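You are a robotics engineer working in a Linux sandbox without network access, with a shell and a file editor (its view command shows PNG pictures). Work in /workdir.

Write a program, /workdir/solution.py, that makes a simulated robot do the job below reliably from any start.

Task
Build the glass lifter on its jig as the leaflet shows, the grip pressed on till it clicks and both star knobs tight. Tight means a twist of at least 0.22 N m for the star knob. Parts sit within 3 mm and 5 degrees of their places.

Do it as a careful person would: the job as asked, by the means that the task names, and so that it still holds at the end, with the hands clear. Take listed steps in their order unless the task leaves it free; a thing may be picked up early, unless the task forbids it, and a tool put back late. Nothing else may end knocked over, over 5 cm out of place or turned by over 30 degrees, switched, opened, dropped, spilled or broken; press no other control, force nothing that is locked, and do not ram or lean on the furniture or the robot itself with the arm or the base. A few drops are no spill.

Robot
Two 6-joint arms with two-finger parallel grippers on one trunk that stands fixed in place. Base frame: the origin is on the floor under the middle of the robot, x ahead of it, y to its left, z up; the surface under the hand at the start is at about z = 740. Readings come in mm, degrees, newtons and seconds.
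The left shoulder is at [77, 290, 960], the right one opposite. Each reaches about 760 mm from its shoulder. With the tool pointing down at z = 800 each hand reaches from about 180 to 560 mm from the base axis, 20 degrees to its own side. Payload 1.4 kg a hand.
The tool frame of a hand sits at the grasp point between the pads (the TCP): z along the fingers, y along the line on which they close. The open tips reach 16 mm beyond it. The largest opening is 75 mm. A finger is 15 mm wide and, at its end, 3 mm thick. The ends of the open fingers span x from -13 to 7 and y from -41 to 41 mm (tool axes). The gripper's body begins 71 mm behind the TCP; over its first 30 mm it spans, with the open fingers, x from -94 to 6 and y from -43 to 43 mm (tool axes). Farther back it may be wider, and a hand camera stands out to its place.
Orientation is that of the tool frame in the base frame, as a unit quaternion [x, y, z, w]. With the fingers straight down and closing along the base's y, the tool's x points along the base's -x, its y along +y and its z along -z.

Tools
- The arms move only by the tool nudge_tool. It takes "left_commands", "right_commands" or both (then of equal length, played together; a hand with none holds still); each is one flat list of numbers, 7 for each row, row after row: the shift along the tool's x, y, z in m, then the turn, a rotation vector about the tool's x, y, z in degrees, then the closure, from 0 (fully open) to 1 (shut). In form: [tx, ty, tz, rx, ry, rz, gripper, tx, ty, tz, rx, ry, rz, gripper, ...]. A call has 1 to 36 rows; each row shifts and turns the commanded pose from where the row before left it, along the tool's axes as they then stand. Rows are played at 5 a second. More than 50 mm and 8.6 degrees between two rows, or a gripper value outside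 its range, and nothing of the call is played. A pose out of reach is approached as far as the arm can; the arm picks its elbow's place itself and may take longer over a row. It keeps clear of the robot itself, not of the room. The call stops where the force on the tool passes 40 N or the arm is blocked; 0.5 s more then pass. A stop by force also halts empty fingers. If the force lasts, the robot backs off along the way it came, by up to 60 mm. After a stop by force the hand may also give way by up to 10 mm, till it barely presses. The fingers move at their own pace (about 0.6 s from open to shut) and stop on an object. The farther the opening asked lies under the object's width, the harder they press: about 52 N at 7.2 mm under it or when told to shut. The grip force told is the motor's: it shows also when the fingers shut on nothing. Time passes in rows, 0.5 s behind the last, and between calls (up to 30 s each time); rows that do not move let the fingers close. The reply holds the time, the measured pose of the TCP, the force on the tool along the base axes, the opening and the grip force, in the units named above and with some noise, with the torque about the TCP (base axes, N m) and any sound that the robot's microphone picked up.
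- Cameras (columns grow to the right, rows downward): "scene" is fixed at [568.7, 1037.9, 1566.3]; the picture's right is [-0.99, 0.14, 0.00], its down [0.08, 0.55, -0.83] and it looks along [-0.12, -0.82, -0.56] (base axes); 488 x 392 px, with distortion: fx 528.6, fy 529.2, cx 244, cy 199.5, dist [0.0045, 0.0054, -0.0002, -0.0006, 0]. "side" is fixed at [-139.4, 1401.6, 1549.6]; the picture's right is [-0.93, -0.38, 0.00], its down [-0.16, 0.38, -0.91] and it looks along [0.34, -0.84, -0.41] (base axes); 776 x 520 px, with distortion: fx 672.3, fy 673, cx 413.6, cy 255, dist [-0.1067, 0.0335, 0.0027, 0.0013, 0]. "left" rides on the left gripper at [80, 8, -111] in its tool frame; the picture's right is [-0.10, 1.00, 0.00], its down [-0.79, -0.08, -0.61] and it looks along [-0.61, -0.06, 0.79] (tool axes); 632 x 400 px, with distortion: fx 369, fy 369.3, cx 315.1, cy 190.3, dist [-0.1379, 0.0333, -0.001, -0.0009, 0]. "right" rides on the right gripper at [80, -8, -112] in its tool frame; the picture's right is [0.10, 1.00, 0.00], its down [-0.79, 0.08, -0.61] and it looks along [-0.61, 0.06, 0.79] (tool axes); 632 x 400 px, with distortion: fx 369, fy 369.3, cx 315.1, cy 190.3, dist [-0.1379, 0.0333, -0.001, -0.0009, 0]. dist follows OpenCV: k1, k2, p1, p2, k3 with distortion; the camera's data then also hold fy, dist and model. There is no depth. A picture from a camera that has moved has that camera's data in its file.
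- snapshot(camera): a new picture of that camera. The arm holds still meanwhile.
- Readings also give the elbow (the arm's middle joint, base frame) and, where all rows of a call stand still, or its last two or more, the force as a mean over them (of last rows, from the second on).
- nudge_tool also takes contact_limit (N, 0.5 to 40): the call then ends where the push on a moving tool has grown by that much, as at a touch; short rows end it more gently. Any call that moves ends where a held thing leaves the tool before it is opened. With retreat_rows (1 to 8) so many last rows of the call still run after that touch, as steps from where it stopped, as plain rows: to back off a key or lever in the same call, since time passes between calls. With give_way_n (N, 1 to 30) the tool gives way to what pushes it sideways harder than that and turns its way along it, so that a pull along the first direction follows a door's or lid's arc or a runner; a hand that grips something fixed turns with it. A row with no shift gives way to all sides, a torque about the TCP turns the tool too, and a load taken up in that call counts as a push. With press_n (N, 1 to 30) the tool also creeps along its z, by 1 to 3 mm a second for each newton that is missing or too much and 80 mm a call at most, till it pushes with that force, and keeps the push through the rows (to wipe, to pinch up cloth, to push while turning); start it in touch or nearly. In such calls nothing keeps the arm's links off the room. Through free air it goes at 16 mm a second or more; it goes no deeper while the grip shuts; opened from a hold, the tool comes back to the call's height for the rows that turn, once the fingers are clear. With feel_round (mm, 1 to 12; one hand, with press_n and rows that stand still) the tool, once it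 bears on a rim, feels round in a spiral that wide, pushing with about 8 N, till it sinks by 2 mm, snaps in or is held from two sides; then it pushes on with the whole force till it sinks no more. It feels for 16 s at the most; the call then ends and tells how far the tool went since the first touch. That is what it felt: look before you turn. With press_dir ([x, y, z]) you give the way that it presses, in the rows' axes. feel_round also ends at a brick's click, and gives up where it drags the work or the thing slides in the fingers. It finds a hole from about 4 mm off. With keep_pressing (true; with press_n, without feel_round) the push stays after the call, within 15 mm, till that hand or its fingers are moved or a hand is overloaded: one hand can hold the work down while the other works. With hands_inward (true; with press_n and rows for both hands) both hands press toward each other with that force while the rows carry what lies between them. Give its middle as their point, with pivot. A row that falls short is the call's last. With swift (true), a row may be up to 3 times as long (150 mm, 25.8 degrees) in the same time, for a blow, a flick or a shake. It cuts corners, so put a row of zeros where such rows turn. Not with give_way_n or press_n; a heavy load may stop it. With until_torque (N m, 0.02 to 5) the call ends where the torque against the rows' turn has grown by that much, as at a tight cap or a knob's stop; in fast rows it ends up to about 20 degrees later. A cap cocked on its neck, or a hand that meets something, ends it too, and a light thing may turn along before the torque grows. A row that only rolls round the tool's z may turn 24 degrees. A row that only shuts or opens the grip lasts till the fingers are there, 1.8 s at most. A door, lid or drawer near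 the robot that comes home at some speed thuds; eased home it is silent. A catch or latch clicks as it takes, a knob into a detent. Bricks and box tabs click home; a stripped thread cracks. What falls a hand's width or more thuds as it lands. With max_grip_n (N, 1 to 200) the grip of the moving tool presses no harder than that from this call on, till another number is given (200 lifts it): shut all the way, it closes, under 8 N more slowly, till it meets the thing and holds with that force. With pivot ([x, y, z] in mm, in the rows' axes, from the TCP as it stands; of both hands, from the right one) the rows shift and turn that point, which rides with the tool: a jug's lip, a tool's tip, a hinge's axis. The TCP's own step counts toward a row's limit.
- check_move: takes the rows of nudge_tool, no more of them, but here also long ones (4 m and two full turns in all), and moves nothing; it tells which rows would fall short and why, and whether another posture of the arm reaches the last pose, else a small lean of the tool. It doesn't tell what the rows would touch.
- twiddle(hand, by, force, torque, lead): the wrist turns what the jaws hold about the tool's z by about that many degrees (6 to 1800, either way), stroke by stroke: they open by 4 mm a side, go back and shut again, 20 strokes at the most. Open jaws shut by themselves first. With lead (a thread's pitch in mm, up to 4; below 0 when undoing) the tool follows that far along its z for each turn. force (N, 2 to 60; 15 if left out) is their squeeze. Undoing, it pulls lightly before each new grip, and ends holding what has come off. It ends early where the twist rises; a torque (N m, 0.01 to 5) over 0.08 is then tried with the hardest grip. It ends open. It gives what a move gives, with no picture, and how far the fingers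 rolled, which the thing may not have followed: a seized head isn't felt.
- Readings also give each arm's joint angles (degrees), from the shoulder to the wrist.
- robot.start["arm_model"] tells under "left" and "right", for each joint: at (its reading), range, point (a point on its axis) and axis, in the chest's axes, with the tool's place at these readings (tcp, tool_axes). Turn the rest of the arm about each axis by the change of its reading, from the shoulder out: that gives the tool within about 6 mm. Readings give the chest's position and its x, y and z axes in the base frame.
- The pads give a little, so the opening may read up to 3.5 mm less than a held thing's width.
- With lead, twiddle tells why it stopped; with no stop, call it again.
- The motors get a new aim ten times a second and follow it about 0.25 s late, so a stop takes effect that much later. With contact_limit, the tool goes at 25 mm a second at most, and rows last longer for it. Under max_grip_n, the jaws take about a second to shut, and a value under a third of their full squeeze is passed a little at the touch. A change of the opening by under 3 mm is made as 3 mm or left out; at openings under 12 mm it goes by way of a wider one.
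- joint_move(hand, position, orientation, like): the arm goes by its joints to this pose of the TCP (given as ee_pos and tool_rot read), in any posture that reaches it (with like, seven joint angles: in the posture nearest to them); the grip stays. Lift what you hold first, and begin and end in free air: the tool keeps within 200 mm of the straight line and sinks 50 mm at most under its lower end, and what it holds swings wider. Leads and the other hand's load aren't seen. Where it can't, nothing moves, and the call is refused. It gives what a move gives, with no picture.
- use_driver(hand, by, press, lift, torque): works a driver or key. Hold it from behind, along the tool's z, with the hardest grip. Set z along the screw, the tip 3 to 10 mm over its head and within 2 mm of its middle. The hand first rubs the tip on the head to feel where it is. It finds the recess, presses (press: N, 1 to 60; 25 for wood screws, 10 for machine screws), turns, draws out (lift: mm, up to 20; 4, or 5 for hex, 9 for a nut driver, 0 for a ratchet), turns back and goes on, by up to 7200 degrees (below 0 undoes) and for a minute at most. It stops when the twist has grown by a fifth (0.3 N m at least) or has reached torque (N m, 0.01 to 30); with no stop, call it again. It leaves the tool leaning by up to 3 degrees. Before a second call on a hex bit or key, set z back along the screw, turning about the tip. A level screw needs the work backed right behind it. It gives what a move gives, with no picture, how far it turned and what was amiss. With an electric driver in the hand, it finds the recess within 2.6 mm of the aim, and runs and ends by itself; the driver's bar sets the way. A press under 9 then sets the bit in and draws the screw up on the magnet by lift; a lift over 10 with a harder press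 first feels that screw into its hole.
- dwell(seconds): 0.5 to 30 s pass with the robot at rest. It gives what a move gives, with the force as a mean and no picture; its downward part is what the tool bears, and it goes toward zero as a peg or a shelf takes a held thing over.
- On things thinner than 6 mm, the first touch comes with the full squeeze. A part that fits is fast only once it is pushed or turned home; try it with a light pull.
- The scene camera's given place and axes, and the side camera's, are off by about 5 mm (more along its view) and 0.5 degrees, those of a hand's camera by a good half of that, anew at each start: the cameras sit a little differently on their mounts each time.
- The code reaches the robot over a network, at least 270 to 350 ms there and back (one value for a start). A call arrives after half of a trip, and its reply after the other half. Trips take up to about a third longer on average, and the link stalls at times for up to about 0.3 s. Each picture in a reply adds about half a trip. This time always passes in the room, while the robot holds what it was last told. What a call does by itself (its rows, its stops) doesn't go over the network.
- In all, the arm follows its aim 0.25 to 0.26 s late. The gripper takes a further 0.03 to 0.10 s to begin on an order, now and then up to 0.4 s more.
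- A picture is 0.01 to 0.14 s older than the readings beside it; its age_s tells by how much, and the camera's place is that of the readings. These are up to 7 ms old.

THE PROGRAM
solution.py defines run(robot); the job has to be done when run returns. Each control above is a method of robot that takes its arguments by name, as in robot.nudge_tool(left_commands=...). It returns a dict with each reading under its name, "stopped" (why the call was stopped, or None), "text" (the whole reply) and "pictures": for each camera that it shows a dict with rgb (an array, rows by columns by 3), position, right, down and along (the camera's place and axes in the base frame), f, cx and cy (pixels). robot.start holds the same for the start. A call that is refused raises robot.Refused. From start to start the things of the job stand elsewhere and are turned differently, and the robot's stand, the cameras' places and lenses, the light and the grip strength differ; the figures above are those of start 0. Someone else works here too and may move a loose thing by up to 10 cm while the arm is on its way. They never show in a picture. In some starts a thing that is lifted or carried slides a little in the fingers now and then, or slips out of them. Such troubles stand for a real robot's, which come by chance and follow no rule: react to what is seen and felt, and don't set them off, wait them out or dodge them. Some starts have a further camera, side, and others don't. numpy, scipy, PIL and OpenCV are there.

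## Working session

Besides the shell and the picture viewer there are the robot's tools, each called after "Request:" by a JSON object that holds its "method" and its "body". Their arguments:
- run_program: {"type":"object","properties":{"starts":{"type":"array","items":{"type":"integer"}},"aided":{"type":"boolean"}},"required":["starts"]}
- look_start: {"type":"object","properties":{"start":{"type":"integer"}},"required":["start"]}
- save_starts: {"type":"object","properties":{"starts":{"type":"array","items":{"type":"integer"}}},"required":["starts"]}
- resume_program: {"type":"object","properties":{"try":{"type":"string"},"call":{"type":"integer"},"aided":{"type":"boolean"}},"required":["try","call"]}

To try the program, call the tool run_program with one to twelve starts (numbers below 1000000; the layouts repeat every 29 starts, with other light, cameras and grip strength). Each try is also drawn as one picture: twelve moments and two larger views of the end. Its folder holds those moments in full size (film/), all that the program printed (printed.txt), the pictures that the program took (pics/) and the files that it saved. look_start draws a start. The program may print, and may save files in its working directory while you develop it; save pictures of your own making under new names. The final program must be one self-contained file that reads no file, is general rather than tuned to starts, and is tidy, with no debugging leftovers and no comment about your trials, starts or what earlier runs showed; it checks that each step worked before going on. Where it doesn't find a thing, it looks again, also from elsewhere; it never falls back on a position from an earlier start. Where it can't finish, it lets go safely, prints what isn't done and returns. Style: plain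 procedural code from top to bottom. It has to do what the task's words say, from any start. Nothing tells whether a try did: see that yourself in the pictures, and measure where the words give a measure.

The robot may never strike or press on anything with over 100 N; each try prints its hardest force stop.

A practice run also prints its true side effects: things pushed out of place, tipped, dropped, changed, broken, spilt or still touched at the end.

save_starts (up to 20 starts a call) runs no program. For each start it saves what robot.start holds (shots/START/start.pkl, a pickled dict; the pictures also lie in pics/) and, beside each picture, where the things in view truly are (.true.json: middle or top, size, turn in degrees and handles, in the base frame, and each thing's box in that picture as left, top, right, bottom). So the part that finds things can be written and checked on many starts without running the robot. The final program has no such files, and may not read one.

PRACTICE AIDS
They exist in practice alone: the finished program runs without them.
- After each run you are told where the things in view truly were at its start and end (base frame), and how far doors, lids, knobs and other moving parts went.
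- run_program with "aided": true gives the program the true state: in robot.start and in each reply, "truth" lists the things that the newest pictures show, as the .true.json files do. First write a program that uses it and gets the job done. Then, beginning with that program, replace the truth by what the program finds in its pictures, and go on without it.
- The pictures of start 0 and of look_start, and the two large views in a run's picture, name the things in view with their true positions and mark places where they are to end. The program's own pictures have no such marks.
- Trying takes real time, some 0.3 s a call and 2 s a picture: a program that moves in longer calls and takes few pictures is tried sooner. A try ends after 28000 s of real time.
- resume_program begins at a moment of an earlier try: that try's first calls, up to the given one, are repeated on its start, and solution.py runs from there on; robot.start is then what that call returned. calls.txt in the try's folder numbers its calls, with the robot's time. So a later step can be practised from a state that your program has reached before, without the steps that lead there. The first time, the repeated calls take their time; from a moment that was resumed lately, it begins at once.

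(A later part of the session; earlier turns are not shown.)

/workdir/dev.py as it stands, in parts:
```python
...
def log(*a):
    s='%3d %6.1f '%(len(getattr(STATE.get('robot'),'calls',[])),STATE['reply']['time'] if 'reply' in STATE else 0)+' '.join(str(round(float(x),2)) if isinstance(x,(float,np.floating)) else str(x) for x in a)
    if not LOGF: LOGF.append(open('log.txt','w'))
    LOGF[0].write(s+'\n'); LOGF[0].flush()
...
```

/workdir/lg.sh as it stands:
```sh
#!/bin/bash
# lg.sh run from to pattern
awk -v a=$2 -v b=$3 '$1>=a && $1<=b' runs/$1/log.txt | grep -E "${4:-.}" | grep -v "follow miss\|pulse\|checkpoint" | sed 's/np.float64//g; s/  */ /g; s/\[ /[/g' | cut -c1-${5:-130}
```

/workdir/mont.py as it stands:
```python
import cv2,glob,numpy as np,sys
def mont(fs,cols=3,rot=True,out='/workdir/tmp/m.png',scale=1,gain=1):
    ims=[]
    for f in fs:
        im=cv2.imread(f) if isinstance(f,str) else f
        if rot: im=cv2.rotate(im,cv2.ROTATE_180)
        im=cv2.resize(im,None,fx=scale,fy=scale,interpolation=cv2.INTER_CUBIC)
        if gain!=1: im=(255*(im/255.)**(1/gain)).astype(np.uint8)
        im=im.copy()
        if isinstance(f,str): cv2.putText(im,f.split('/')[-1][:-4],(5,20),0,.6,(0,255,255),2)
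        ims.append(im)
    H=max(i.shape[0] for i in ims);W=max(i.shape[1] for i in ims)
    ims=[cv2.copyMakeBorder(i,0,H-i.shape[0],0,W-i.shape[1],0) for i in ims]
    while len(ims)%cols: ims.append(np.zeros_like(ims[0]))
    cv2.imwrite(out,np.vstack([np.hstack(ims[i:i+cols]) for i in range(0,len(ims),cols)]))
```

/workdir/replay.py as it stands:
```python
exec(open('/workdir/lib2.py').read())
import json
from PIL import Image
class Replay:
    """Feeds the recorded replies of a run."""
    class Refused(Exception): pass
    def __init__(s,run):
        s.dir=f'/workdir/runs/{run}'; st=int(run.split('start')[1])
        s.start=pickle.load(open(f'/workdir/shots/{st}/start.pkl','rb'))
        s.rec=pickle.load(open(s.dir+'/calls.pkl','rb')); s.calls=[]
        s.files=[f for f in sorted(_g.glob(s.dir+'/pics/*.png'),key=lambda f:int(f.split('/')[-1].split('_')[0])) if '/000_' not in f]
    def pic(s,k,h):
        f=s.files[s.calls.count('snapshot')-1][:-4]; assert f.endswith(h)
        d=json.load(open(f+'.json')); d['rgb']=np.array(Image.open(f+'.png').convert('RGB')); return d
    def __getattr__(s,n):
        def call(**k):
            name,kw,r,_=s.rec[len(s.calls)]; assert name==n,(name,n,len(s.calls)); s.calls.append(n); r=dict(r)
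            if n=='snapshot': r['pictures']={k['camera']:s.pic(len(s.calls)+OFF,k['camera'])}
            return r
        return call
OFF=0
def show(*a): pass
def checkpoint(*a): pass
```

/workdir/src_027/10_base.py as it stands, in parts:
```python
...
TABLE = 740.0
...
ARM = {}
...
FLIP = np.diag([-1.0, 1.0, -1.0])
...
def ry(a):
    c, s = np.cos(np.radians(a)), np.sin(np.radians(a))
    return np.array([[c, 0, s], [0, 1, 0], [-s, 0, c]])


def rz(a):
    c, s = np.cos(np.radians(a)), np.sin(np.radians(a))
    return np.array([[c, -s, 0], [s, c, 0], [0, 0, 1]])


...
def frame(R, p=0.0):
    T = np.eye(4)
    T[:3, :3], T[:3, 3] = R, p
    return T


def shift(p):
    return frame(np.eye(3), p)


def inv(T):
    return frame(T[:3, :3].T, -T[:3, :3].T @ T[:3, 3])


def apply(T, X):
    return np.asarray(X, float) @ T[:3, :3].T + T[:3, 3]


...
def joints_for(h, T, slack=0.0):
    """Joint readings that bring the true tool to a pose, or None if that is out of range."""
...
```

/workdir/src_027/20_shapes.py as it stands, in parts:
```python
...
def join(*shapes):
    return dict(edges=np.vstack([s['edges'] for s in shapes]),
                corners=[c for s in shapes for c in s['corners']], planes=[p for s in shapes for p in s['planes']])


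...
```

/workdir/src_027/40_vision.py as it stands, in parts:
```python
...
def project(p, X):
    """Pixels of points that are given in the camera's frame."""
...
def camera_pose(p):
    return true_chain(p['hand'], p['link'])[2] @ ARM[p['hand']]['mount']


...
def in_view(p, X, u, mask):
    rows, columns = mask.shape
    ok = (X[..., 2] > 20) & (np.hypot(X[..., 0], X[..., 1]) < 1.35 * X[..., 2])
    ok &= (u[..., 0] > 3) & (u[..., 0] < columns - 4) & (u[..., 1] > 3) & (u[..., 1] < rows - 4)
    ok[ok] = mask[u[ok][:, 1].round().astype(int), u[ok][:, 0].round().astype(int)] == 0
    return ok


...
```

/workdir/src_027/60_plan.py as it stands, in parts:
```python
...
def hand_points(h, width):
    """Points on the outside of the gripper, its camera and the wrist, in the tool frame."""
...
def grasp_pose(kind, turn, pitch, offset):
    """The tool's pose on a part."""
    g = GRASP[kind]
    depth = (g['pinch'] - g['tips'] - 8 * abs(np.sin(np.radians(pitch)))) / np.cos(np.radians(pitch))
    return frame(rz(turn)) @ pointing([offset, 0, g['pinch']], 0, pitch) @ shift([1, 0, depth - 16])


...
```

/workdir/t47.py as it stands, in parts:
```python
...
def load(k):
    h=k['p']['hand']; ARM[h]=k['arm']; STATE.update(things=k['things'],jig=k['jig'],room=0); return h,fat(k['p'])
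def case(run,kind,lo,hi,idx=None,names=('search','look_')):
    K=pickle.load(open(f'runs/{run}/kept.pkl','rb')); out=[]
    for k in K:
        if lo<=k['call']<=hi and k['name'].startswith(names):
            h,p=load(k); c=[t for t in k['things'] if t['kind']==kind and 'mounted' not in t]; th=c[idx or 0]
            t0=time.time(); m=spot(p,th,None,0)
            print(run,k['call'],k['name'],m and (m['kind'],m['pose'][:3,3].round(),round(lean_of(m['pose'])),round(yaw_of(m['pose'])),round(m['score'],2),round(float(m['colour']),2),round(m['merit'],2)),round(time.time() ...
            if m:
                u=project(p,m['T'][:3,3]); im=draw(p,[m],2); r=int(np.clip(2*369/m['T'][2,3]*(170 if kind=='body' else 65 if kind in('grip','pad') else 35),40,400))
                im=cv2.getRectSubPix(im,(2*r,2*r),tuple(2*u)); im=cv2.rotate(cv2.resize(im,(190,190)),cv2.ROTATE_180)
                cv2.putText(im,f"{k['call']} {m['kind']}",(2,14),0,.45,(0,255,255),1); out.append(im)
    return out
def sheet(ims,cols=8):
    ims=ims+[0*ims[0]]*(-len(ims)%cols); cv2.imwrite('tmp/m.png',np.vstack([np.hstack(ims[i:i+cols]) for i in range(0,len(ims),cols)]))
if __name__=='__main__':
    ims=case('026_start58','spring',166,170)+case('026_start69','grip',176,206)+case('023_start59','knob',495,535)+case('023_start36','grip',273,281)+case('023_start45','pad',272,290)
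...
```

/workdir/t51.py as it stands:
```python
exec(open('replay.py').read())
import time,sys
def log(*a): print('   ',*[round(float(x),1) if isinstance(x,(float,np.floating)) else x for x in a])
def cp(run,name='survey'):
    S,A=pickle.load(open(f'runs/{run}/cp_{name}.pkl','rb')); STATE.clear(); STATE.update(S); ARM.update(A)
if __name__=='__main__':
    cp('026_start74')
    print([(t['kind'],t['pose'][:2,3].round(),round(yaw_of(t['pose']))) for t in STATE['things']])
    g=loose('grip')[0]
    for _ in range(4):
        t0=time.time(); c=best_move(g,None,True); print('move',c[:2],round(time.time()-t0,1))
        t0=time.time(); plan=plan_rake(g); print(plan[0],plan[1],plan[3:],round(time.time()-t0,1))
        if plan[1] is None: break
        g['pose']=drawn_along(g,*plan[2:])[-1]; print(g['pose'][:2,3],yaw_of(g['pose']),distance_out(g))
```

View /workdir/tmp/m.png

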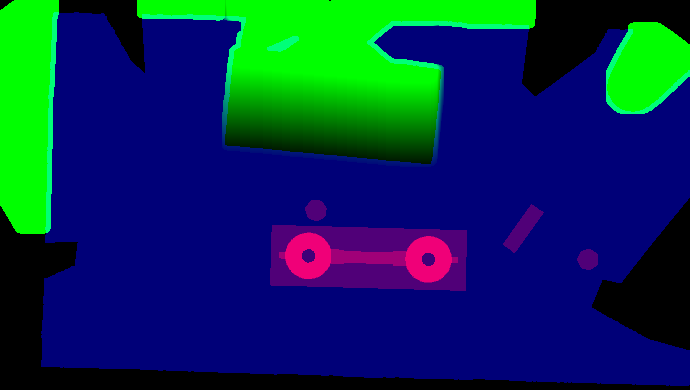

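```bash
cd /workdir && for r in runs/02[2-7]_*; do awk -v r=$r '/closed/{tc=$2; cc=$1} /## DROP/{d=1} /## slipped/{ if(!d) printf "%s dt=%.0f calls=%d %s\n", r,$2-tc,$1-cc,$0; d=0}' $r/log.txt; done | sed 's/runs\///; s/## slipped//' | cut -c1-150; echo; ./lg.sh 027_start95 330 460 "look|spotted|found|plan|set right|closed|recheck|rake|slip|lay" 150 | head -60
```

```text
022_start29 dt=4 calls=2 481 1067.4  body 0.0 [504.26 -59.84 803.06] [505.85 -58.79 844.09]
022_start31 dt=22 calls=13 175  435.9  spring 24.3 [396.27 -65.47 808.3 ] [396.27 -65.47 808.3 ]
022_start31 dt=19 calls=10 204  501.7  spring 24.3 [401.27 -66.84 809.72] [401.27 -66.84 809.72]
022_start31 dt=29 calls=18 238  568.2  spring 24.3 [400.01 -66.74 804.06] [400.01 -66.74 804.06]
022_start35 dt=7 calls=4 193  501.6  body 0.0 [ 319.05 -191.68  813.17] [ 332.35 -184.24  844.03]
022_start40 dt=10 calls=4 123  318.2  spring 24.7 [ 486.64 -189.34  829.15] [ 486.64 -189.34  829.15]
023_start29 dt=3 calls=2 241  600.7  knob 0.0 [ 476.58 -460.24  763.91] [ 476.   -460.04  793.06]
023_start31 dt=8 calls=4 137  364.3  body 0.0 [ 252.98 -155.32  812.75] [ 319.47 -161.54  859.13]
023_start31 dt=19 calls=8 178  461.8  grip 28.1 [ 403.12 -190.39  844.6 ] [ 403.12 -190.39  844.6 ]
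023_start33 dt=224 calls=128 555 1306.5  knob 39.6 [ 449.79 -137.88  848.76] [ 449.79 -137.88  848.76]
023_start36 dt=7 calls=4  59  193.1  pad 0.0 [425.27 333.54 792.43] [449.57 310.64 824.3 ]
023_start36 dt=8 calls=4 252  670.3  grip 0.0 [ 532.34 -336.86  789.6 ] [ 515.13 -318.72  818.84]
023_start36 dt=7 calls=4 272  713.0  grip 0.0 [ 512.63 -321.96  791.04] [ 502.92 -311.67  820.81]
023_start36 dt=16 calls=5 292  768.3  grip 27.9 [559.37 -83.26 859.29] [559.37 -83.26 859.29]
023_start36 dt=182 calls=83 392  987.8  grip 28.2 [560.25 -95.87 858.27] [560.25 -95.87 858.27]
023_start36 dt=3 calls=2 410 1026.7  grip 0.0 [ 422.5  -122.69  766.59] [ 424.47 -121.86  795.54]
023_start36 dt=4 calls=2 586 1426.7  grip 0.4 [ 425.02 -123.99  768.74] [ 428.61 -123.03  801.39]
023_start36 dt=50 calls=21 622 1508.5  grip 28.3 [559.63 -90.23 842.04] [559.63 -90.23 842.04]
023_start36 dt=204 calls=92 733 1751.9  grip 28.2 [561.81 -93.56 840.36] [561.81 -93.56 840.36]
023_start36 dt=174 calls=83 835 1965.3  grip 28.2 [556.75 -94.81 858.26] [556.75 -94.81 858.26]
023_start36 dt=49 calls=22 877 2056.6  grip 28.2 [554.95 -92.16 851.57] [554.95 -92.16 851.57]
026_start58 dt=3 calls=2 137  359.1  spring 0.0 [670.6  -38.97 783.98] [670.17 -39.68 793.21]
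026_start58 dt=10 calls=4 164  430.4  spring 0.0 [ 602.19 -168.34  785.49] [497.55  75.52 830.53]
026_start61 dt=3 calls=2 192  512.9  grip 27.9 [ 506.8  -239.69  787.74] [ 506.8  -239.69  787.74]
026_start76 dt=9 calls=4  90  256.1  pad 0.0 [399.68 171.02 792.78] [437.17 111.67 806.57]
027_start106 dt=4 calls=2 289  975.2  grip 24.5 [ 547.14 -115.32  841.11] [ 547.14 -115.32  841.11]
027_start88 dt=9 calls=4  84  263.2  pad 0.0 [364.98 314.86 791.25] [402.38 111.46 811.07]
027_start88 dt=7 calls=4 171  468.9  body 0.0 [263.47  12.   810.12] [280.     1.75 849.68]
027_start95 dt=3 calls=1  64  203.8  pad 6.5 [ 341.25 -342.8   766.81] [ 342.61 -343.02  793.84]
027_start95 dt=8 calls=4 222  564.8  grip 0.0 [ 488.42 -372.73  785.54] [ 478.42 -317.31  826.41]
027_start95 dt=119 calls=56 332  810.4  grip 28.6 [454.68 -85.78 847.55] [454.68 -85.78 847.55]

332 810.4 ## slipped grip 28.6 [454.68 -85.78 847.55] [454.68 -85.78 847.55]
335 814.8 right lay aside grip 17.6 [2.3, 2.6, 3.2]
342 833.1 right look grip [3.96 0.53 -0.16 -0.21 -0.68 0.78] 0.98 100
342 833.1 plan grip 0 0.52 right 0.0 False
344 836.9 right look grip [-2.49 -1.56 0.41 0.11 -0.6 0.22] 0.97 101
346 840.5 right look grip [-1.28 0.93 1.49 0.23 -0.2 -0.07] 0.96 100
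353 854.4 right closed 28.6 error [-1.44 -0.98 1.34 0.06 0.06 -0.09] after [-1.42 -0.97 1.48 0.05 0.08 -0.09]
387 932.1 plan knob 1 0.61 left 0.0 False
390 944.1 left look knob [0.18 0.24 3.93 0.09 0.26 -1.03] 0.82 116
392 947.7 recheck poor knob 0.0 112 0.0
392 947.7 left look knob [2.27 -2.27 0.49 -0.04 -0.3 -1.07] 0.84 112
398 961.2 left closed 39.7 error [-0.02 0.27 0.31 0.3 -0.19 -0.25] after [0.23 0.32 0.26 0.29 -0.13 -0.25]
403 976.5 ## slipped knob 0.0 [403.65 158.41 785.03] [456.7 41.12 842.31]
408 986.4 spotted knob [447.15 117.89 741.26] 21.32 0.78 0.48
416 1024.8 spotted knob [446.76 119.38 741.3 ] 20.23 0.63 0.38
416 1024.8 ## found knob [447.15 117.89 741.26] 21.32
416 1024.8 plan knob 1 2.06 left 10.0 False
418 1032.5 recheck poor knob 0.62 88 0.25
432 1093.7 spotted knob flipped [446.41 122.96 746.79] 10.59 0.8 0.42
455 1182.3 spotted knob tipped [440.44 119.41 738.56] 8.8 0.64 0.32
458 1197.6 spotted knob [445.68 119.36 742.32] 21.07 0.63 0.38
458 1197.6 set right knob flipped 0.13 left 40.0
460 1208.3 recheck poor knob flipped 0.68 67 0.34
460 1208.3 left look knob flipped [1.46 -3.95 1.41 -5.85 -1.29 -8.68] 0.68 67
```

```bash
cd /workdir && cat > st.py <<'E'
import sys,glob,re
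for r in sorted(glob.glob(f'runs/{sys.argv[1]}_*')):
    out=[];cur=None
    for l in open(r+'/log.txt'):
        w=l.split()
        if len(w)<4: continue
        if w[2]=='plan': out.append(' |'+w[3][:2]+('*' if w[-1]=='True' else '')+('!' if 'inf' in w else ''))
        elif w[2]=='gather': out.append(' G'+w[3][:2])
        elif w[2]=='rake': out.append('R')
        elif w[2]=='set': out.append(' |SR')
        elif w[3]=='closed': out.append('c')
        elif w[3]=='pressed': out.append('i')
        elif w[3]=='placed': out.append('P')
        elif w[3]=='lay': out.append('L')
        elif w[3]=='DROP': out.append('D')
        elif w[3]=='slipped': out.append('S')
        elif w[2]=='spotted': out.append('s')
        elif w[2]=='recheck': out.append('?')
        elif w[3]=='press' : out.append('.')
        elif w[2]=='strokes': out.append(' ~')
        elif w[3]=='stroke': out.append("'")
        elif w[3]=='tighten': out.append("t")
    print(r[5:],''.join(out)[:330])
E
python st.py 027
```

```text
027_start100  |pacDSL |paciP |paciP |sp?ciP |spciP |bocDSs |bo? |bociP |gr!
027_start102  |paciP |paciiP |spcDSs |sp??cDSs |sp!
027_start103  GgrR? GgrR?? GgrR Ggr |pa? |pa |paciP |paciP |sp??cDSs |SR
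027_start106  |paciP |paciP |sp??cDSs |sp??ciP |sp?s |spciP |bociP |grcDSss |gr!R?sssss |gr!R?ssss |gr? |gr!R? |gr!R?sss |grcSL?s |grciiiP.... |kncDS
027_start87  GgrR? |pacDSL |paciP |paciP |sp?cDSs |spciP |spciP |bociP |grcDSs |SR??cL |grciP.... |knciiP |knciiiiiiiiiL |knciiP
027_start88  |pacDSs |paciP |pacSs |paciP |sp??ciP |sp??ciP |bocSs |bociP |gr!R |grcDSs |grciP.... |kn?ciiP |knciiP
027_start89  |pacDSL |paciP |paciP |sp??ciP |spciP |bociP |grcDSs |grciP.... |kn?cDSs |kn?ciiP |knciiP
027_start91  |paciP |paciP |spciP |spciP |bociP |grcDSs |SR??cL |grcDSs |gr?s |grciP.... |kn?cDSs |knciiiP |knciiiP
027_start92  |pacDSs |paciP |paciP |sp??cDSs |spciP |spciP |bociP |grcDSs |gr?ciP.... |knciiP |knciiP
027_start95  |pa? |pacDSL |pacSL |paciP |paciP |sp??ciP |sp??ciP |bociP |grcSs |grciP |grciiiSL |grciP.... |kn?cDSss |kn?sss |SR??c?sssss |SR? |SR?sssss |SR? |SR?ssss |SR? |SR?ssss |SR? |SR?ssssss |SR? |SR?ssss |SR? |SR?sssss |SR? |SR?sssss |SR? |kn?ssss |kn?ssss
027_start97  GgrR |paciP |paciP |sp?cDSss |sp!
027_start98  GgrR |pacDSs |paciP |paciP |spciP |sp?ciP |bocDSs |bociP |gr? |grciP... |kn? |kn?cDSs |kn??ciiP |knciiP
```

```bash
cd /workdir && ./lg.sh 027_start95 236 390 "jig|work|held|bring|insert|pressed|placed|plan|closed" 130 | head -90
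```

```text
238 612.4 right held grip 28.6 [2.28 -0.01 -1.27 -0.02 0.13 0.03] 0.92 45
238 612.4 right jig [-0.17 0.89 0.4 0.36 0.2 -0.26] 0.96 102
238 612.4 right work [0.16 0.12 0. -0. -0. 0.01] 0.25 8
238 612.4 right bring 0 [1.04 7.14 -21.74 0.27 0.26 0.47]
241 618.2 right held grip 28.6 [-0.07 0.02 -0.1 -0. -0.06 0.03] 0.84 41
241 618.2 right jig [2.69 0.76 1.46 0.28 -0.04 0.04] 0.96 138
241 618.2 right work [0.05 -0.03 0. 0. -0. -0.01] 0.79 53
241 618.2 right bring 1 [3.59 4.84 2.4 0.85 -0.91 0.27]
248 628.0 right held grip 28.6 [-0.04 0.02 -0.04 -0. -0.09 0.09] 0.88 44
248 628.0 right jig [2.08 0.1 1.06 0.27 -0.03 0.01] 0.9 132
248 628.0 right work [0.05 -0.04 -0. 0. 0. -0. ] 0.66 46
248 628.0 right bring 2 [1.74 -0. 4.48 0.13 -1.77 0.73]
255 638.0 right held grip 28.6 [-0.03 -0. -0.03 0.01 -0.08 0.09] 0.88 44
255 638.0 right jig [2.38 0.88 0.92 0.48 -0.15 -0.09] 0.97 129
255 638.0 right work [0.04 -0.03 0. 0. -0. -0. ] 0.73 38
255 638.0 right bring 3 [-1.54 -0.35 -1.05 0.52 -1.43 0.86]
258 641.7 right held grip 28.6 [-0.02 -0. -0.02 0.01 -0.02 0.03] 0.88 44
258 641.7 right jig [1.42 0.28 0.97 0.35 0.09 -0.15] 0.98 129
258 641.7 right work [-0.04 0. 0. 0. -0. 0. ] 0.69 37
258 641.7 right bring 4 [0.23 -0.88 0.13 0.25 -1.87 0.64]
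259 647.2 right insert [0.32 -0.45 2.03 -0.02 -0.23 0.07] [0.6, 0.6, 0.2]
260 650.3 right insert [0.49 0.13 1.09 0.07 -0.3 -0.16] [0.0, -0.1, -0.4]
261 655.1 right insert [0.09 1.57 1.05 0.08 0.03 -0.18] [-1.7, -1.9, -1.1]
262 657.6 right insert [0.14 2.77 -2.78 0.26 -0.22 0.02] [-0.2, -2.2, 1.4]
263 659.5 right pressed [0.15 2.78 -2.75 0.27 -0.23 0.02] [0.1, -1.1, 1.2]
267 670.0 right jig [2.5 1.47 -0.39 0.39 0.09 0.17] 0.83 551
267 670.0 right work [0.02 0.02 0.01 -0. -0.02 0. ] 0.68 383
267 670.0 grip placed [-1.2 -3.1 6.9 2.5 -1.8 -1.4] 0.83 94
267 670.0 plan grip 0 0.69 right 0.0 False
276 691.6 right closed 28.6 error [-0.23 -0.07 -0.71 -0.25 -0.05 -0.51] after [-0.71 -0.6 0. -0.06 -0.13 -0.53]
278 695.6 right held grip 28.6 [0.03 -0. -0.71 -0.23 -2.58 0.37] 0.9 55
280 698.6 right held grip 28.6 [0.5 -0.25 -1.85 0.57 -3.09 0.67] 0.85 53
280 698.6 right jig [2.5 1.87 0.34 -0.13 0.17 0.14] 1.0 95
280 698.6 right work [0.03 0.01 -0. 0. 0. -0. ] 0.98 19
280 698.6 right bring 0 [-0.95 2.85 -14.89 -2.96 -0.12 0.48]
283 705.0 right held grip 28.6 [0.01 0.15 0.49 1.24 1.95 -0.12] 0.74 45
283 705.0 right jig [1.51 0.01 1.55 -0.18 -0.16 -0.21] 0.98 139
283 705.0 right work [-0. 0.04 0.01 -0. -0. -0.03] 0.81 59
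283 705.0 right bring 1 [2.92 -0.26 1.1 2.47 0.92 -0.64]
290 714.6 right held grip 28.6 [0.09 0. 0.04 0.01 -0.02 -0.01] 0.77 46
290 714.6 right jig [2.76 1.31 1.03 -0.09 -0.13 0.12] 0.98 150
290 714.6 right work [0.01 0.03 0.01 0. -0. -0.02] 0.83 71
290 714.6 right bring 2 [-0.55 1.54 3.27 2.86 1.25 0.18]
295 721.4 right held grip 28.6 [-0.01 0.04 0.01 0. 0.04 -0.07] 0.7 42
295 721.4 right jig [2.24 0.86 1.18 -0.16 0.01 0.02] 0.97 137
295 721.4 right work [0. 0.08 0. -0. 0. -0.05] 0.86 64
295 721.4 right bring 3 [0.69 -0.63 1.6 2.32 0.67 -0.29]
296 725.3 right insert [-0.25 -0.3 -1.29 -0.06 0.09 -0.08] [-0.4, -0.4, 0.0]
297 728.3 right insert [-0.56 -1.97 -0.06 -0.22 0.33 0.01] [-0.4, -0.3, 0.5]
298 733.3 right insert [-1.73 -1.35 -1.71 -0.26 0.21 0.31] [-1.5, -0.2, -0.4]
299 736.0 right insert [-1.53 0.02 -5.68 -0.18 0.37 0.21] [1.3, 1.5, 3.2]
300 737.8 right pressed [-1.44 0.08 -5.42 -0.16 0.34 0.22] [0.0, -1.5, 2.9]
303 743.1 right held grip 28.6 [0.13 0.14 -0.61 -0.07 -1.75 -0.32] 0.88 53
303 743.1 right jig [1.64 1.32 0.17 -0.06 0.14 0.05] 1.0 101
303 743.1 right work [-0. 0.18 -0. 0. -0. -0.01] 0.98 19
303 743.1 right bring 0 [0.51 -0.15 -17.95 -1.62 -0.2 -0.43]
306 749.1 right held grip 28.6 [0.4 -0.44 -1.57 0.73 -2.74 1.01] 0.77 46
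306 749.1 right jig [-0.16 0.11 1.35 -0.14 -0.12 -0.29] 0.96 110
306 749.1 right work [-0.04 0.1 0. 0. -0. 0.01] 0.76 35
306 749.1 right bring 1 [0.05 -1.97 -2.45 -2.4 0.49 0.86]
309 753.0 right held grip 28.6 [0.08 0.01 -0.02 0. -0.03 -0.04] 0.68 41
309 753.0 right jig [0.36 0.54 1.13 -0.01 -0.14 -0.24] 0.96 127
309 753.0 right work [-0.03 0.01 0. 0. -0. -0.01] 0.77 50
309 753.0 right bring 2 [-0.46 0.53 0.96 -1.63 0.53 0.19]
310 756.8 right insert [-0.59 -0.41 -7.63 -0.27 0.35 0.05] [-0.1, -1.4, 1.5]
311 760.0 right insert [-1.54 -1.77 -5.32 -0.49 0.66 -0.22] [1.0, -0.2, 1.1]
312 765.3 right insert [-2.97 -0.73 -7.49 0.31 0.72 0.25] [0.7, 1.8, 2.1]
313 768.5 right insert [-1.87 0.59 -11.08 0.36 0.69 0.12] [-1.6, -1.1, 4.0]
314 770.4 right pressed [-1.9 0.6 -11.13 0.41 0.73 0.11] [-1.2, -0.8, 3.5]
317 775.8 right held grip 28.6 [-0.03 0.02 -0.08 0.03 -0.13 -0.09] 0.77 46
317 775.8 right jig [-0.57 -0.13 1.36 -0.08 -0.01 -0.36] 0.99 113
317 775.8 right work [-0.02 0.2 -0. 0. -0. 0.01] 0.76 27
317 775.8 right bring 0 [-1.34 -0.76 -16.91 -0.13 0.21 -0.34]
320 781.3 right held grip 28.6 [0.04 0.01 -0.03 -0. -0. 0.02] 0.67 40
320 781.3 right jig [0.87 0.63 1.72 -0.06 -0.04 -0.1 ] 0.97 134
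320 781.3 right work [0.02 0.06 0. -0. -0. -0.03] 0.73 53
320 781.3 right bring 1 [-1.38 1.12 -0.8 0.16 -0.11 0.33]
324 786.6 right held grip 28.6 [0.03 -0.01 -0.02 -0. -0. 0. ] 0.67 40
324 786.6 right jig [0.88 0.63 1.24 -0.09 -0.04 0. ] 0.97 131
324 786.6 right work [0.02 0.02 0. 0. -0. -0.01] 0.76 51
324 786.6 right bring 2 [-0.5 -0.12 -0.6 -0.22 -0.42 0.62]
325 790.5 right insert [-1.17 -0.65 -6.78 -0.2 0.71 -0.07] [1.0, 0.8, 2.9]
326 793.6 right insert [-1.41 -6.1 -5.52 -1.56 0.8 -0.38] [0.1, 0.0, 1.4]
327 799.3 right insert [-3.04 -5.91 -16.48 -1.47 1.51 0.05] [-2.5, -0.6, 3.0]
328 803.5 right insert [-5.95 -4.44 -16.01 -0.97 1.63 -0.08] [3.8, 2.1, 8.1]
329 805.3 right pressed [-4.84 -4.65 -15.35 -0.86 1.48 -0.18] [-0.2, -0.9, 2.4]
332 810.4 right held grip 28.6 [1.54 0.39 1.34 0.75 -7.57 -0.94] 0.8 47
342 833.1 plan grip 0 0.52 right 0.0 False
353 854.4 right closed 28.6 error [-1.44 -0.98 1.34 0.06 0.06 -0.09] after [-1.42 -0.97 1.48 0.05 0.08 -0.09]
355 857.4 right held grip 28.6 [-2.7 0.24 0.82 -0.15 -0.22 -0.12] 0.98 64
```

```bash
cd /workdir && ./lg.sh 027_start87 290 440 "gauge|pressed|placed|plan|closed|lay|best" 130 | head -40;  ./lg.sh 027_start87 290 440 "jig|work|held|bring" 130 | sed -n 12,44p
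```

```text
301 762.4 right pressed [-0.57 0.22 -7.2 -0.59 -0.09 0.28] [-2.0, -0.6, 1.6]
301 762.4 right gauge 1.7 [-0.34 -0.4 -0.85]
302 765.3 right best turn 0.23
313 785.4 right pressed [-0.54 0.37 2.25 0.13 -0.1 0.3 ] [-0.6, -0.2, 0.6]
316 790.9 knob placed [-0.8 0.5 0.7 0.3 -0.4 3.9] 0.84 120
316 790.9 plan knob 1 2.58 left 23.0 False
328 820.0 left closed 39.7 error [-1. -0.16 -0.15 -0.07 -0.49 -0. ] after [-1. -0.4 -0.15 -0.06 -0.49 0.02]
330 822.9 left best turn 0.13
342 845.6 left pressed [0.51 0.62 -7.55 0.18 -0.16 0.04] [0.0, -0.1, 2.1]
342 845.6 left gauge 2.05 [-0.44 -0.66 -0.61]
343 848.5 left best turn 0.14
352 865.0 left pressed [0.46 -0.53 -5.66 -0.39 -0.4 -0.09] [-1.0, 0.2, 1.9]
353 867.9 left best turn 0.14
362 884.2 left pressed [0.59 -0.16 -4.96 -0.25 -0.33 0.07] [-0.3, 0.5, 2.7]
363 887.1 left best turn 0.13
374 906.6 left pressed [1.75 -1.55 -3.56 -0.43 -0.27 -0.15] [0.1, -0.2, 1.7]
375 909.7 left best turn 0.14
385 927.8 left pressed [2.49 -0.25 -4.96 -0.42 -0.39 0.1 ] [-0.4, 0.5, 2.2]
386 930.7 left best turn 0.14
395 947.0 left pressed [1.54 -0.39 -4.84 -0.37 -0.43 -0.01] [0.5, -0.5, 3.6]
396 949.8 left best turn 0.13
406 967.8 left pressed [2.23 -1.72 -3.43 -0.52 -0.17 -0.08] [0.2, -0.2, 2.5]
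407 970.8 left best turn 0.13
417 988.9 left pressed [0.72 -1.17 -4.77 -0.46 -0.13 -0.37] [0.7, 0.2, 3.2]
418 991.7 left best turn 0.14
432 1014.9 left pressed [2.37 -0.61 -4.98 -0.07 -0.42 -0.26] [-0.2, 0.1, 1.0]
433 1017.9 left lay aside knob 23.44 [0.0, 0.0, 0.0]
440 1034.2 plan knob 1 0.93 left 10.0 False
299 756.5 right bring 2 [-0.38 -0.1 -1.09 -0.73 -0.26 0.4 ]
304 768.2 right held knob 40.5 [-0.01 -0.04 -0.04 -0.01 -0.03 0.01] 0.95 101
304 768.2 right jig [-0.08 0.03 0.05 0.56 -0.18 -0.02] 0.89 225
304 768.2 right work [-0.06 0.04 0. -0.01 0.01 0.06] 0.82 158
304 768.2 right bring 0 [0.36 1.78 -17.78 0.05 0.6 0.19]
307 774.2 right held knob 40.5 [0.02 -0.02 0.02 0.01 0.01 0. ] 0.96 102
307 774.2 right jig [-0.54 -1.63 1.25 0.33 -0.14 -0.23] 0.88 231
307 774.2 right work [-0.13 0.09 0.01 -0.01 0.02 0.11] 0.79 148
307 774.2 right bring 1 [2.39 0.85 1.02 0.2 -0.51 -0.05]
311 779.4 right held knob 40.5 [-0. -0.02 -0.01 0.01 -0.02 0. ] 0.94 99
311 779.4 right jig [-0.5 -1.41 0.92 0.32 -0.11 -0.15] 0.87 223
311 779.4 right work [-0.08 0.01 0. -0.01 0.01 0.05] 0.76 138
311 779.4 right bring 2 [-0.27 0.25 -2.15 0.05 0.12 0.56]
316 790.9 right jig [-0.22 0.03 0.28 0.19 -0.27 0.05] 0.93 211
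316 790.9 right work [-0.3 0.03 -0. 0. 0. -0.04] 0.85 109
330 822.9 left held knob 39.7 [-1.31 -0.15 1.22 0.09 -0.09 0.26] 0.96 101
332 827.2 left held knob 39.7 [-0.01 0.02 0.03 -0. 0.06 0.01] 0.95 100
332 827.2 left jig [-0.49 -0.73 -2.55 0.25 -0.26 0.15] 0.79 608
332 827.2 left work [0.08 0.07 0.04 -0. -0.02 -0.03] 0.86 506
332 827.2 left bring 0 [1.45 -1.37 -19.72 0.12 -0.09 0.05]
335 832.5 left held knob 39.7 [0.02 -0.03 -0.01 0. -0.03 0.01] 0.96 102
335 832.5 left jig [-1.92 -0.89 -0.3 0.12 -0.06 0.12] 0.69 544
335 832.5 left work [0.03 0.13 0.04 0. -0.01 -0.04] 0.68 437
335 832.5 left bring 1 [3.68 -2.48 3.49 -0.44 -0.81 -0.05]
340 839.4 left held knob 39.7 [-0.03 0.02 0.01 0.01 0.04 0. ] 0.96 102
340 839.4 left jig [-1.48 -0.53 -2.56 0.21 -0.18 0.08] 0.73 552
340 839.4 left work [0.13 0.15 0.05 -0. -0.03 -0.07] 0.75 454
340 839.4 left bring 2 [-0.31 0.71 -3.18 0.38 0.25 0. ]
345 850.6 left held knob 39.7 [0. 0.01 0.02 -0. 0.02 0.02] 0.97 103
345 850.6 left jig [-2.15 0.28 -2.08 0.34 -0.13 -0.13] 0.77 596
345 850.6 left work [0.04 0.04 0.03 -0.01 -0.01 -0.05] 0.84 499
345 850.6 left bring 0 [-1.12 -0.92 -21.13 0.4 0.54 -0.2 ]
348 856.3 left held knob 39.7 [0.03 -0.02 -0.02 0. -0.04 -0. ] 0.96 101
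```

```bash
cd /workdir && ./lg.sh 027_start103 30 80 "" 170 | grep -v route | head -50; ls runs/027_start103/v0[3-7]*; cat mv.py
```

```text
 30 85.1 right mount [1.18 -1.61 -0.17 -0.03 -0.05 0.05] [0.98 0.97 0.95 1. 1. 1. 1. ]
 30 85.1 jig left [508.03 -98.28 776.03] 0.97 202 0.53
 30 85.1 jig right [521.02 -114.43 736.75] 0.94 223 0.61
 30 85.1 jig left [226.32 385.8 747.81] 0.47 108 0.72
 30 85.1 jig left [512.15 -86.18 768.92] 0.98 212 0.52
 30 85.1 jig left [506.9 -106.21 777.93] 0.95 216 0.67
 30 85.1 jig left [507.8 -105.62 773.44] 0.99 377 0.96
 30 85.1 jig left [222.55 -80.26 765.51] 0.15 41 0.78
 30 85.1 jig right [201.42 -555.67 764.22] 0.16 50 0.84
 30 85.1 jig right [524.63 -97.67 748.92] 0.97 242 0.64
 30 85.1 jig right [520.4 -86.02 761.93] 0.93 258 0.83
 30 85.1 jig right [516.37 -78.22 760.62] 0.99 358 0.92
 30 85.1 jig right [519.53 -85.78 757.06] 0.94 295 0.85
 30 85.1 stock pad [(array([395., 345.]), (5.0)), (array([410., -369.]), (4.8))]
 30 85.1 stock spring [(array([468., 195.]), (6.5)), (array([333., -455.]), np.float32(2.8))]
 30 85.1 stock body [(array([329., -117.]), (3.4))]
 30 85.1 stock grip [(array([750., -371.]), (1.6)), (array([752., -223.]), (0.3))]
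 30 85.1 stock knob [(array([621., 267.]), (5.1)), (array([655., -478.]), (3.0))]
 30 85.1 gather grip 694.03 inf inf None
 30 85.1 rake grip 0.55 right 56.0 [-0.4 0.92 0. ] 0 60.0
 32 121.3 right look grip [3.09 -5.16 -2.74 0.28 1. 0.85] 0.91 110
 40 140.5 recheck poor grip 0.65 65 0.44
 40 140.5 right look grip [5.96 4.37 1.83 0.05 -0.17 -2.31] 0.65 65
 40 140.5 gather grip 675.13 inf inf None
 40 140.5 rake grip 2.86 right 45.0 [-0.02 -1. 0. ] -22 40.0
 42 149.7 recheck poor grip 0.79 90 0.82
 42 149.7 right look grip [-5.88 -1.03 -0.44 0.75 -0.26 -0.42] 0.79 90
 51 169.4 recheck poor grip 0.72 83 0.66
 51 169.4 right look grip [11.05 -11.94 1.02 -0.26 -0.03 -16.93] 0.88 106
 51 169.4 gather grip 687.35 inf inf None
 51 169.4 rake grip 5.61 right 51.0 [-0.11 0.99 0. ] 0 10.0
 53 177.2 right look grip [5.91 1.67 -0.74 -0.41 -0.15 1.01] 0.89 108
 62 194.8 right look grip [6.04 1.23 -0.59 0.69 -0.04 -0.47] 0.83 101
 62 194.8 gather grip 691.96 inf inf None
 62 194.8 plan pad 1 0.72 left 8.0 False
 65 207.5 left look pad [0.38 -1.41 1.4 -0.2 0.17 -0.22] 0.97 160
 67 210.9 recheck poor pad 0.0 3 0.0
 67 210.9 left look pad [30.93 87.56 1.86 0.48 0.25 179.04] 0.84 146
 67 210.9 plan pad 1 0.93 left 8.0 False
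 69 218.7 left look pad [-0.75 0.75 -0.95 -0.2 -0.3 -179.39] 0.95 177
 69 218.7 plan pad 1 0.72 left 8.0 False
 71 224.6 left look pad [0.89 1.2 0.02 0.07 -0.2 -0.45] 0.96 149
 73 228.2 left look pad [-0.01 1.91 1.5 0.11 0.06 -0.5 ] 0.95 158
 76 236.4 left closed 11.5 error [0.86 0.23 0.16 -0.19 0.04 -0.51] after [0.85 0.28 0.16 -0.2 0.04 -0.51]
 78 239.2 left held pad 11.5 [0.38 -0.13 -0.34 -0.18 0.22 0.01] 0.98 131
 78 239.2 left best turn 1.17
 80 246.8 left held pad 11.5 [0.01 -0.08 0.09 0.1 -0.01 -0.03] 0.85 108
 80 246.8 left jig [-1.14 -7.12 1.33 -0.01 0.13 0.44] 0.99 80
 80 246.8 left bring 0 [5.08 -1.99 -20.51 -0.3 0.37 -0.04]
runs/027_start103/v032_look_grip.jpg
runs/027_start103/v038_raked.jpg
runs/027_start103/v040_look_grip.jpg
runs/027_start103/v042_look_grip.jpg
runs/027_start103/v049_raked.jpg
runs/027_start103/v051_look_grip.jpg
runs/027_start103/v053_look_grip.jpg
runs/027_start103/v060_raked.jpg
runs/027_start103/v062_look_grip.jpg
runs/027_start103/v065_look_pad.jpg
runs/027_start103/v067_look_pad.jpg
runs/027_start103/v069_look_pad.jpg
runs/027_start103/v071_look_pad.jpg
runs/027_start103/v073_look_pad.jpg
runs/027_start103/v078_held.jpg
import sys,glob
from mont import mont
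run=sys.argv[1]; fs=[f for n in sys.argv[4:] for f in sorted(glob.glob(f'runs/{run}/v{n}*.jpg'))]
mont(fs,int(sys.argv[2]),False,scale=float(sys.argv[3]),gain=1.25)
```

```bash
cd /workdir && cat > t53.py <<'E'
exec(open('t51.py').read().split("if __name__")[0])
cp('027_start103')
h='right'; print(ARM[h]['errors'])
for pitch in (30,35,40,44,48,52,56,61):
    row=[]
    for off in (0,15,30,45,60,90):
        best=0
        for d in range(500,780,2):
            T=frame(rz(off),[60+d,-300,TABLE])@grasp_pose('grip',0,pitch,0)
            if joints_for(h,T,0) is not None: best=d; low=apply(T,hand_points(h,45)); 
        row.append(best)
    print(pitch,row,'lowest of body',low[120:,2].min().round(1)-TABLE, 'tip z',low[:120,2].min().round(1)-TABLE,'q',joints_for(h,frame(rz(0),[60+row[0],-300,TABLE])@grasp_pose('grip',0,pitch,0)).round())
for lean in (45,51,56,61,65):
    R=ry(-lean)@rz(90)@FLIP
    print(lean,max(d for d in range(500,780) if joints_for(h,frame(R,[60+d,-300,TABLE+4])@shift([0,0,-16])) is not None))
E
python t53.py; rm -f tmp/m.png; python mv.py 027_start103 3 0.45 032 038 040 049 051 060
```

```text
[ 0.24 -0.61  0.04  3.26  1.58  2.76 -0.13  0.23  0.1  -0.03 -0.4   0.  ]
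30 [618, 614, 606, 590, 570, 520] lowest of body 52.799999999999955 tip z 1.7999999999999545 q [ -0.  77. -58. -54.  -2.  -3.]
35 [640, 636, 624, 604, 578, 516] lowest of body 41.10000000000002 tip z 1.7000000000000455 q [ -0.  79. -59. -60.  -2.  -3.]
40 [660, 656, 642, 618, 588, 510] lowest of body 29.100000000000023 tip z 1.7000000000000455 q [ -0.  79. -58. -66.  -2.  -3.]
44 [676, 670, 656, 630, 594, 506] lowest of body 19.299999999999955 tip z 1.7000000000000455 q [ -0.  81. -59. -71.  -2.  -3.]
48 [690, 686, 668, 640, 600, 500] lowest of body 9.5 tip z 1.6000000000000227 q [ -0.  81. -57. -77.  -2.  -3.]
52 [704, 698, 680, 650, 608, 0] lowest of body -0.39999999999997726 tip z 1.6000000000000227 q [ -0.  82. -57. -82.  -2.  -3.]
56 [718, 712, 692, 660, 614, 0] lowest of body -10.299999999999955 tip z 1.6000000000000227 q [ -0.  84. -59. -87.  -2.  -3.]
61 [732, 726, 706, 672, 620, 0] lowest of body -22.5 tip z 1.6000000000000227 q [ -0.  86. -58. -94.  -2.  -3.]
45 707
51 724
56 735
61 743
65 748
```

View /workdir/tmp/m.png

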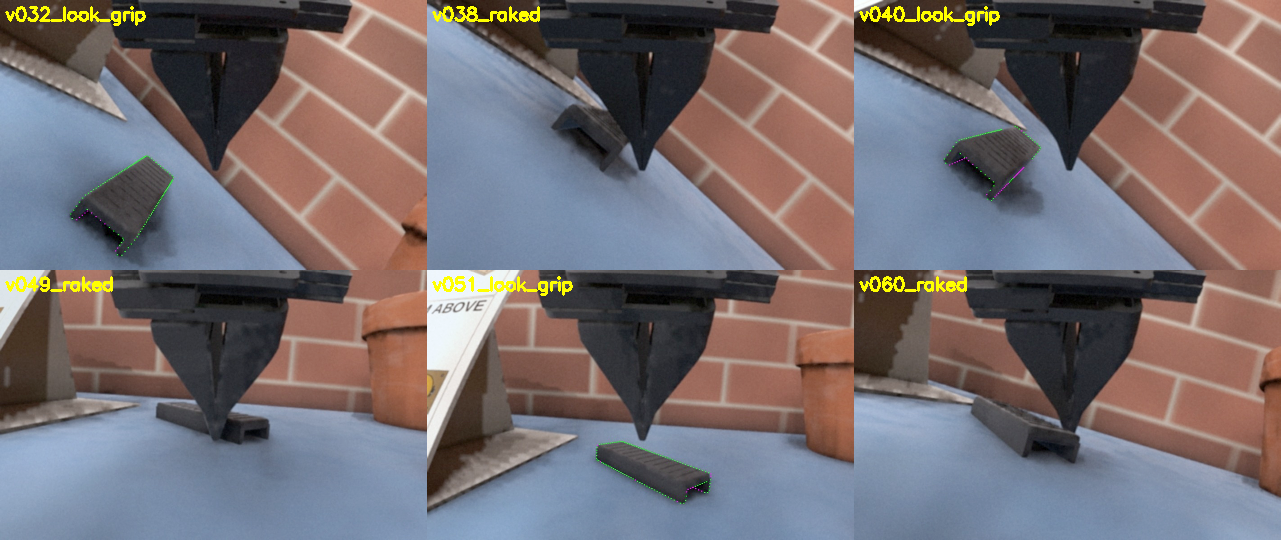

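```bash
cd /workdir && for s in 87 88 97 98 106; do echo == $s; grep -E "gather |rake |look grip|plan grip" runs/027_start$s/log.txt | sed 's/  */ /g' | cut -c1-120 | head -$([ $s = 106 ] && echo 32 || echo 7); done
```

```text
== 87
 30 85.3 gather grip 583.6 inf inf None
 30 85.3 rake grip -6.74 right 30.0 [-0.91 0.41 0. ] 0 110.0
 32 120.9 right look grip [-1.54 1.49 -0.17 0.03 0.94 -0.28] 0.96 111
 41 143.4 right look grip [ 4.94 -5.8 0.6 -0.05 -0.17 -5.3 ] 0.93 99
205 523.0 plan grip 0 2.85 right 16.0 False
207 529.4 right look grip [ 0.54 0.23 1.68 0.25 -0. -0.13] 0.87 101
209 533.0 right look grip [-0.94 -1.04 1.82 0.22 0.06 -0.11] 0.84 99
== 88
208 545.4 plan grip 0 inf None None False
208 545.4 rake grip -2.15 right 0.0 [0.85 0.52 0. ] 22 20.0
210 555.4 right look grip [ 1.91 -2.56 1.68 0.07 -0.09 0.32] 0.99 76
216 569.6 right look grip [ 2.7 -2.69 -0.34 -0.13 0.05 6.73] 0.95 62
216 569.6 plan grip 0 0.73 right 0.0 False
218 573.3 right look grip [-0.45 0.68 0.62 0.05 -0.22 0.05] 0.99 87
220 576.9 right look grip [-1.11 0.22 0.41 0.04 -1.05 0.1 ] 0.96 100
== 97
 30 86.4 gather grip 581.3 inf inf None
 30 86.4 rake grip -5.73 right 30.0 [-0.88 -0.48 0. ] 0 160.0
 32 122.0 right look grip [ 0.17 3.37 0.92 0.11 -1.23 -0.97] 0.98 108
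 40 144.1 right look grip [ 0.13 -4.78 1.7 -0.59 0.69 -15.58] 0.89 100
== 98
 30 89.2 gather grip 516.8 inf inf None
 30 89.2 rake grip -0.63 right 20.0 [-0.99 0.14 0. ] -22 40.0
 32 125.2 right look grip [-0.68 0.18 1.33 -0.09 0.25 0.21] 0.98 99
 39 142.6 right look grip [ -5.35 7.14 0.08 0.12 -0.34 -19.82] 0.91 67
211 586.7 plan grip 0 1.65 right 8.0 False
213 593.4 right look grip [19.5 1.44 0.07 0.21 1.21 0.24] 0.91 106
213 593.4 plan grip 0 1.63 right 8.0 False
== 106
196 517.0 plan grip 0 4.69 right 10.0 False
198 529.7 right look grip [-0.18 -3.95 2.15 -0.27 0.03 0.2 ] 1.0 96
200 533.4 right look grip [ 0.06 -0.7 1.65 -0.16 -0.47 -0.01] 1.0 102
220 597.4 plan grip 0 inf None None False
220 597.4 rake grip 0.23 right 30.0 [-0.98 0.2 0. ] -22 20.0
240 711.0 plan grip 0 inf None None False
240 711.0 rake grip 2.3 right 20.0 [-0.98 -0.19 0. ] -22 10.0
260 816.3 plan grip 0 6.61 right 29.0 False
262 832.7 right look grip [-21.61 51.38 13.31 4.84 -25.7 46.11] 0.84 41
262 832.7 plan grip 0 inf None None False
262 832.7 rake grip 1.79 right 20.0 [-0.97 0.23 0. ] -22 10.0
264 842.6 right look grip [ 76.67 64.12 -10.3 6. 0.17 14.52] 0.96 55
264 842.6 plan grip 0 inf None None False
264 842.6 rake grip 5.91 left 51.0 [0.76 0.65 0. ] -22 20.0
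276 940.0 plan grip 0 4.99 right 10.0 False
278 953.7 right look grip [ 6.35 -1.13 2.04 0.04 -1.56 -0.17] 0.9 45
280 957.2 right look grip [ 3.75 -1.88 7.64 0.4 -1.51 -0.29] 0.84 41
302 1012.2 plan grip 0 4.92 right 10.0 False
304 1026.2 right look grip [-0.48 -1.15 2.29 -0.2 0.46 -0.06] 1.0 102
306 1029.6 right look grip [-1.82 0.57 2.96 -0.22 0.41 -0.38] 0.99 103
```

```bash
cd /workdir && ls runs/027_start97/v1[123]* runs/027_start103/v1[56]* runs/027_start102/v1[23]* | tr '\n' ' '; rm -f tmp/m.png; python - <<'E'
import glob
from mont import mont
fs=sorted(glob.glob('runs/027_start97/v1[123]*search*'))[:3]+sorted(glob.glob('runs/027_start103/v1[56]*search*'))[:3]
print(fs)
mont(fs,3,False,scale=0.62,gain=1.25)
E
```

```text
runs/027_start102/v120_look_spring.jpg runs/027_start102/v125_held.jpg runs/027_start102/v129_slip.jpg runs/027_start102/v133_search.jpg runs/027_start103/v155_held.jpg runs/027_start103/v159_slip.jpg runs/027_start103/v163_search.jpg runs/027_start103/v165_search.jpg runs/027_start103/v167_search.jpg runs/027_start103/v169_search.jpg runs/027_start97/v117_held.jpg runs/027_start97/v121_slip.jpg runs/027_start97/v125_search.jpg runs/027_start97/v127_search.jpg runs/027_start97/v129_search.jpg runs/027_start97/v131_search.jpg ['runs/027_start97/v125_search.jpg', 'runs/027_start97/v127_search.jpg', 'runs/027_start97/v129_search.jpg', 'runs/027_start103/v163_search.jpg', 'runs/027_start103/v165_search.jpg', 'runs/027_start103/v167_search.jpg']
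```

View /workdir/tmp/m.png

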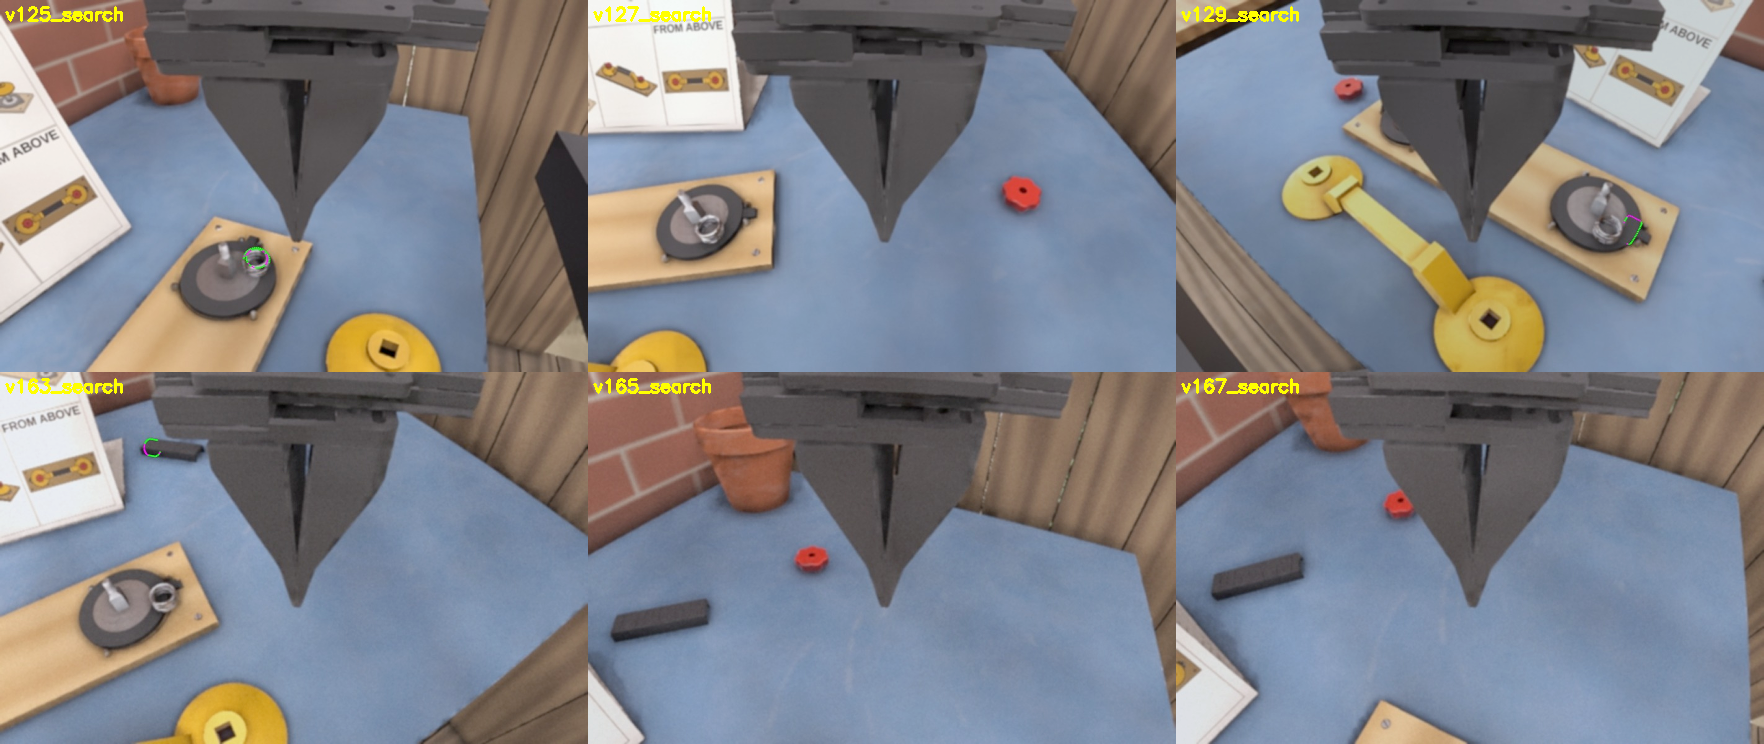

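```bash
cd /workdir && cat > t54.py <<'E'
exec(open('t47.py').read().split("if __name__")[0])
def crops(run,lo,hi,at,mm=70,names=('search','look_'),n=8):
    out=[]
    for k in pickle.load(open(f'runs/{run}/kept.pkl','rb')):
        if lo<=k['call']<=hi and k['name'].startswith(names) and len(out)<n:
            h,p=load(k); X=apply(inv(camera_pose(p)),np.array([at],float)); u=project(p,X)
            if in_view(p,X,u,p['mask'])[0]:
                r=int(mm*369/X[0,2]); im=cv2.getRectSubPix(np.clip(p['image']*1.15,0,255).astype(np.uint8)[...,::-1].copy(),(2*r,2*r),tuple(u[0]))
                im=cv2.rotate(cv2.resize(im,(200,200),interpolation=cv2.INTER_CUBIC),cv2.ROTATE_180); cv2.putText(im,f"{k['call']} {h[0]}",(2,14),0,.45,(0,255,255),1); out.append(im)
    return out+[np.zeros((200,200,3),np.uint8)]*(n-len(out))
if __name__=='__main__':
    sheet(crops('027_start95',404,470,(446,119,755),50)+crops('027_start106',205,260,(590,-131,760),90)+crops('027_start106',260,290,(560,-120,770),110)+crops('027_start102',128,140,(507,-280,760),50),8)
E
rm -f tmp/m.png; python t54.py
```

```text
(no output)
```

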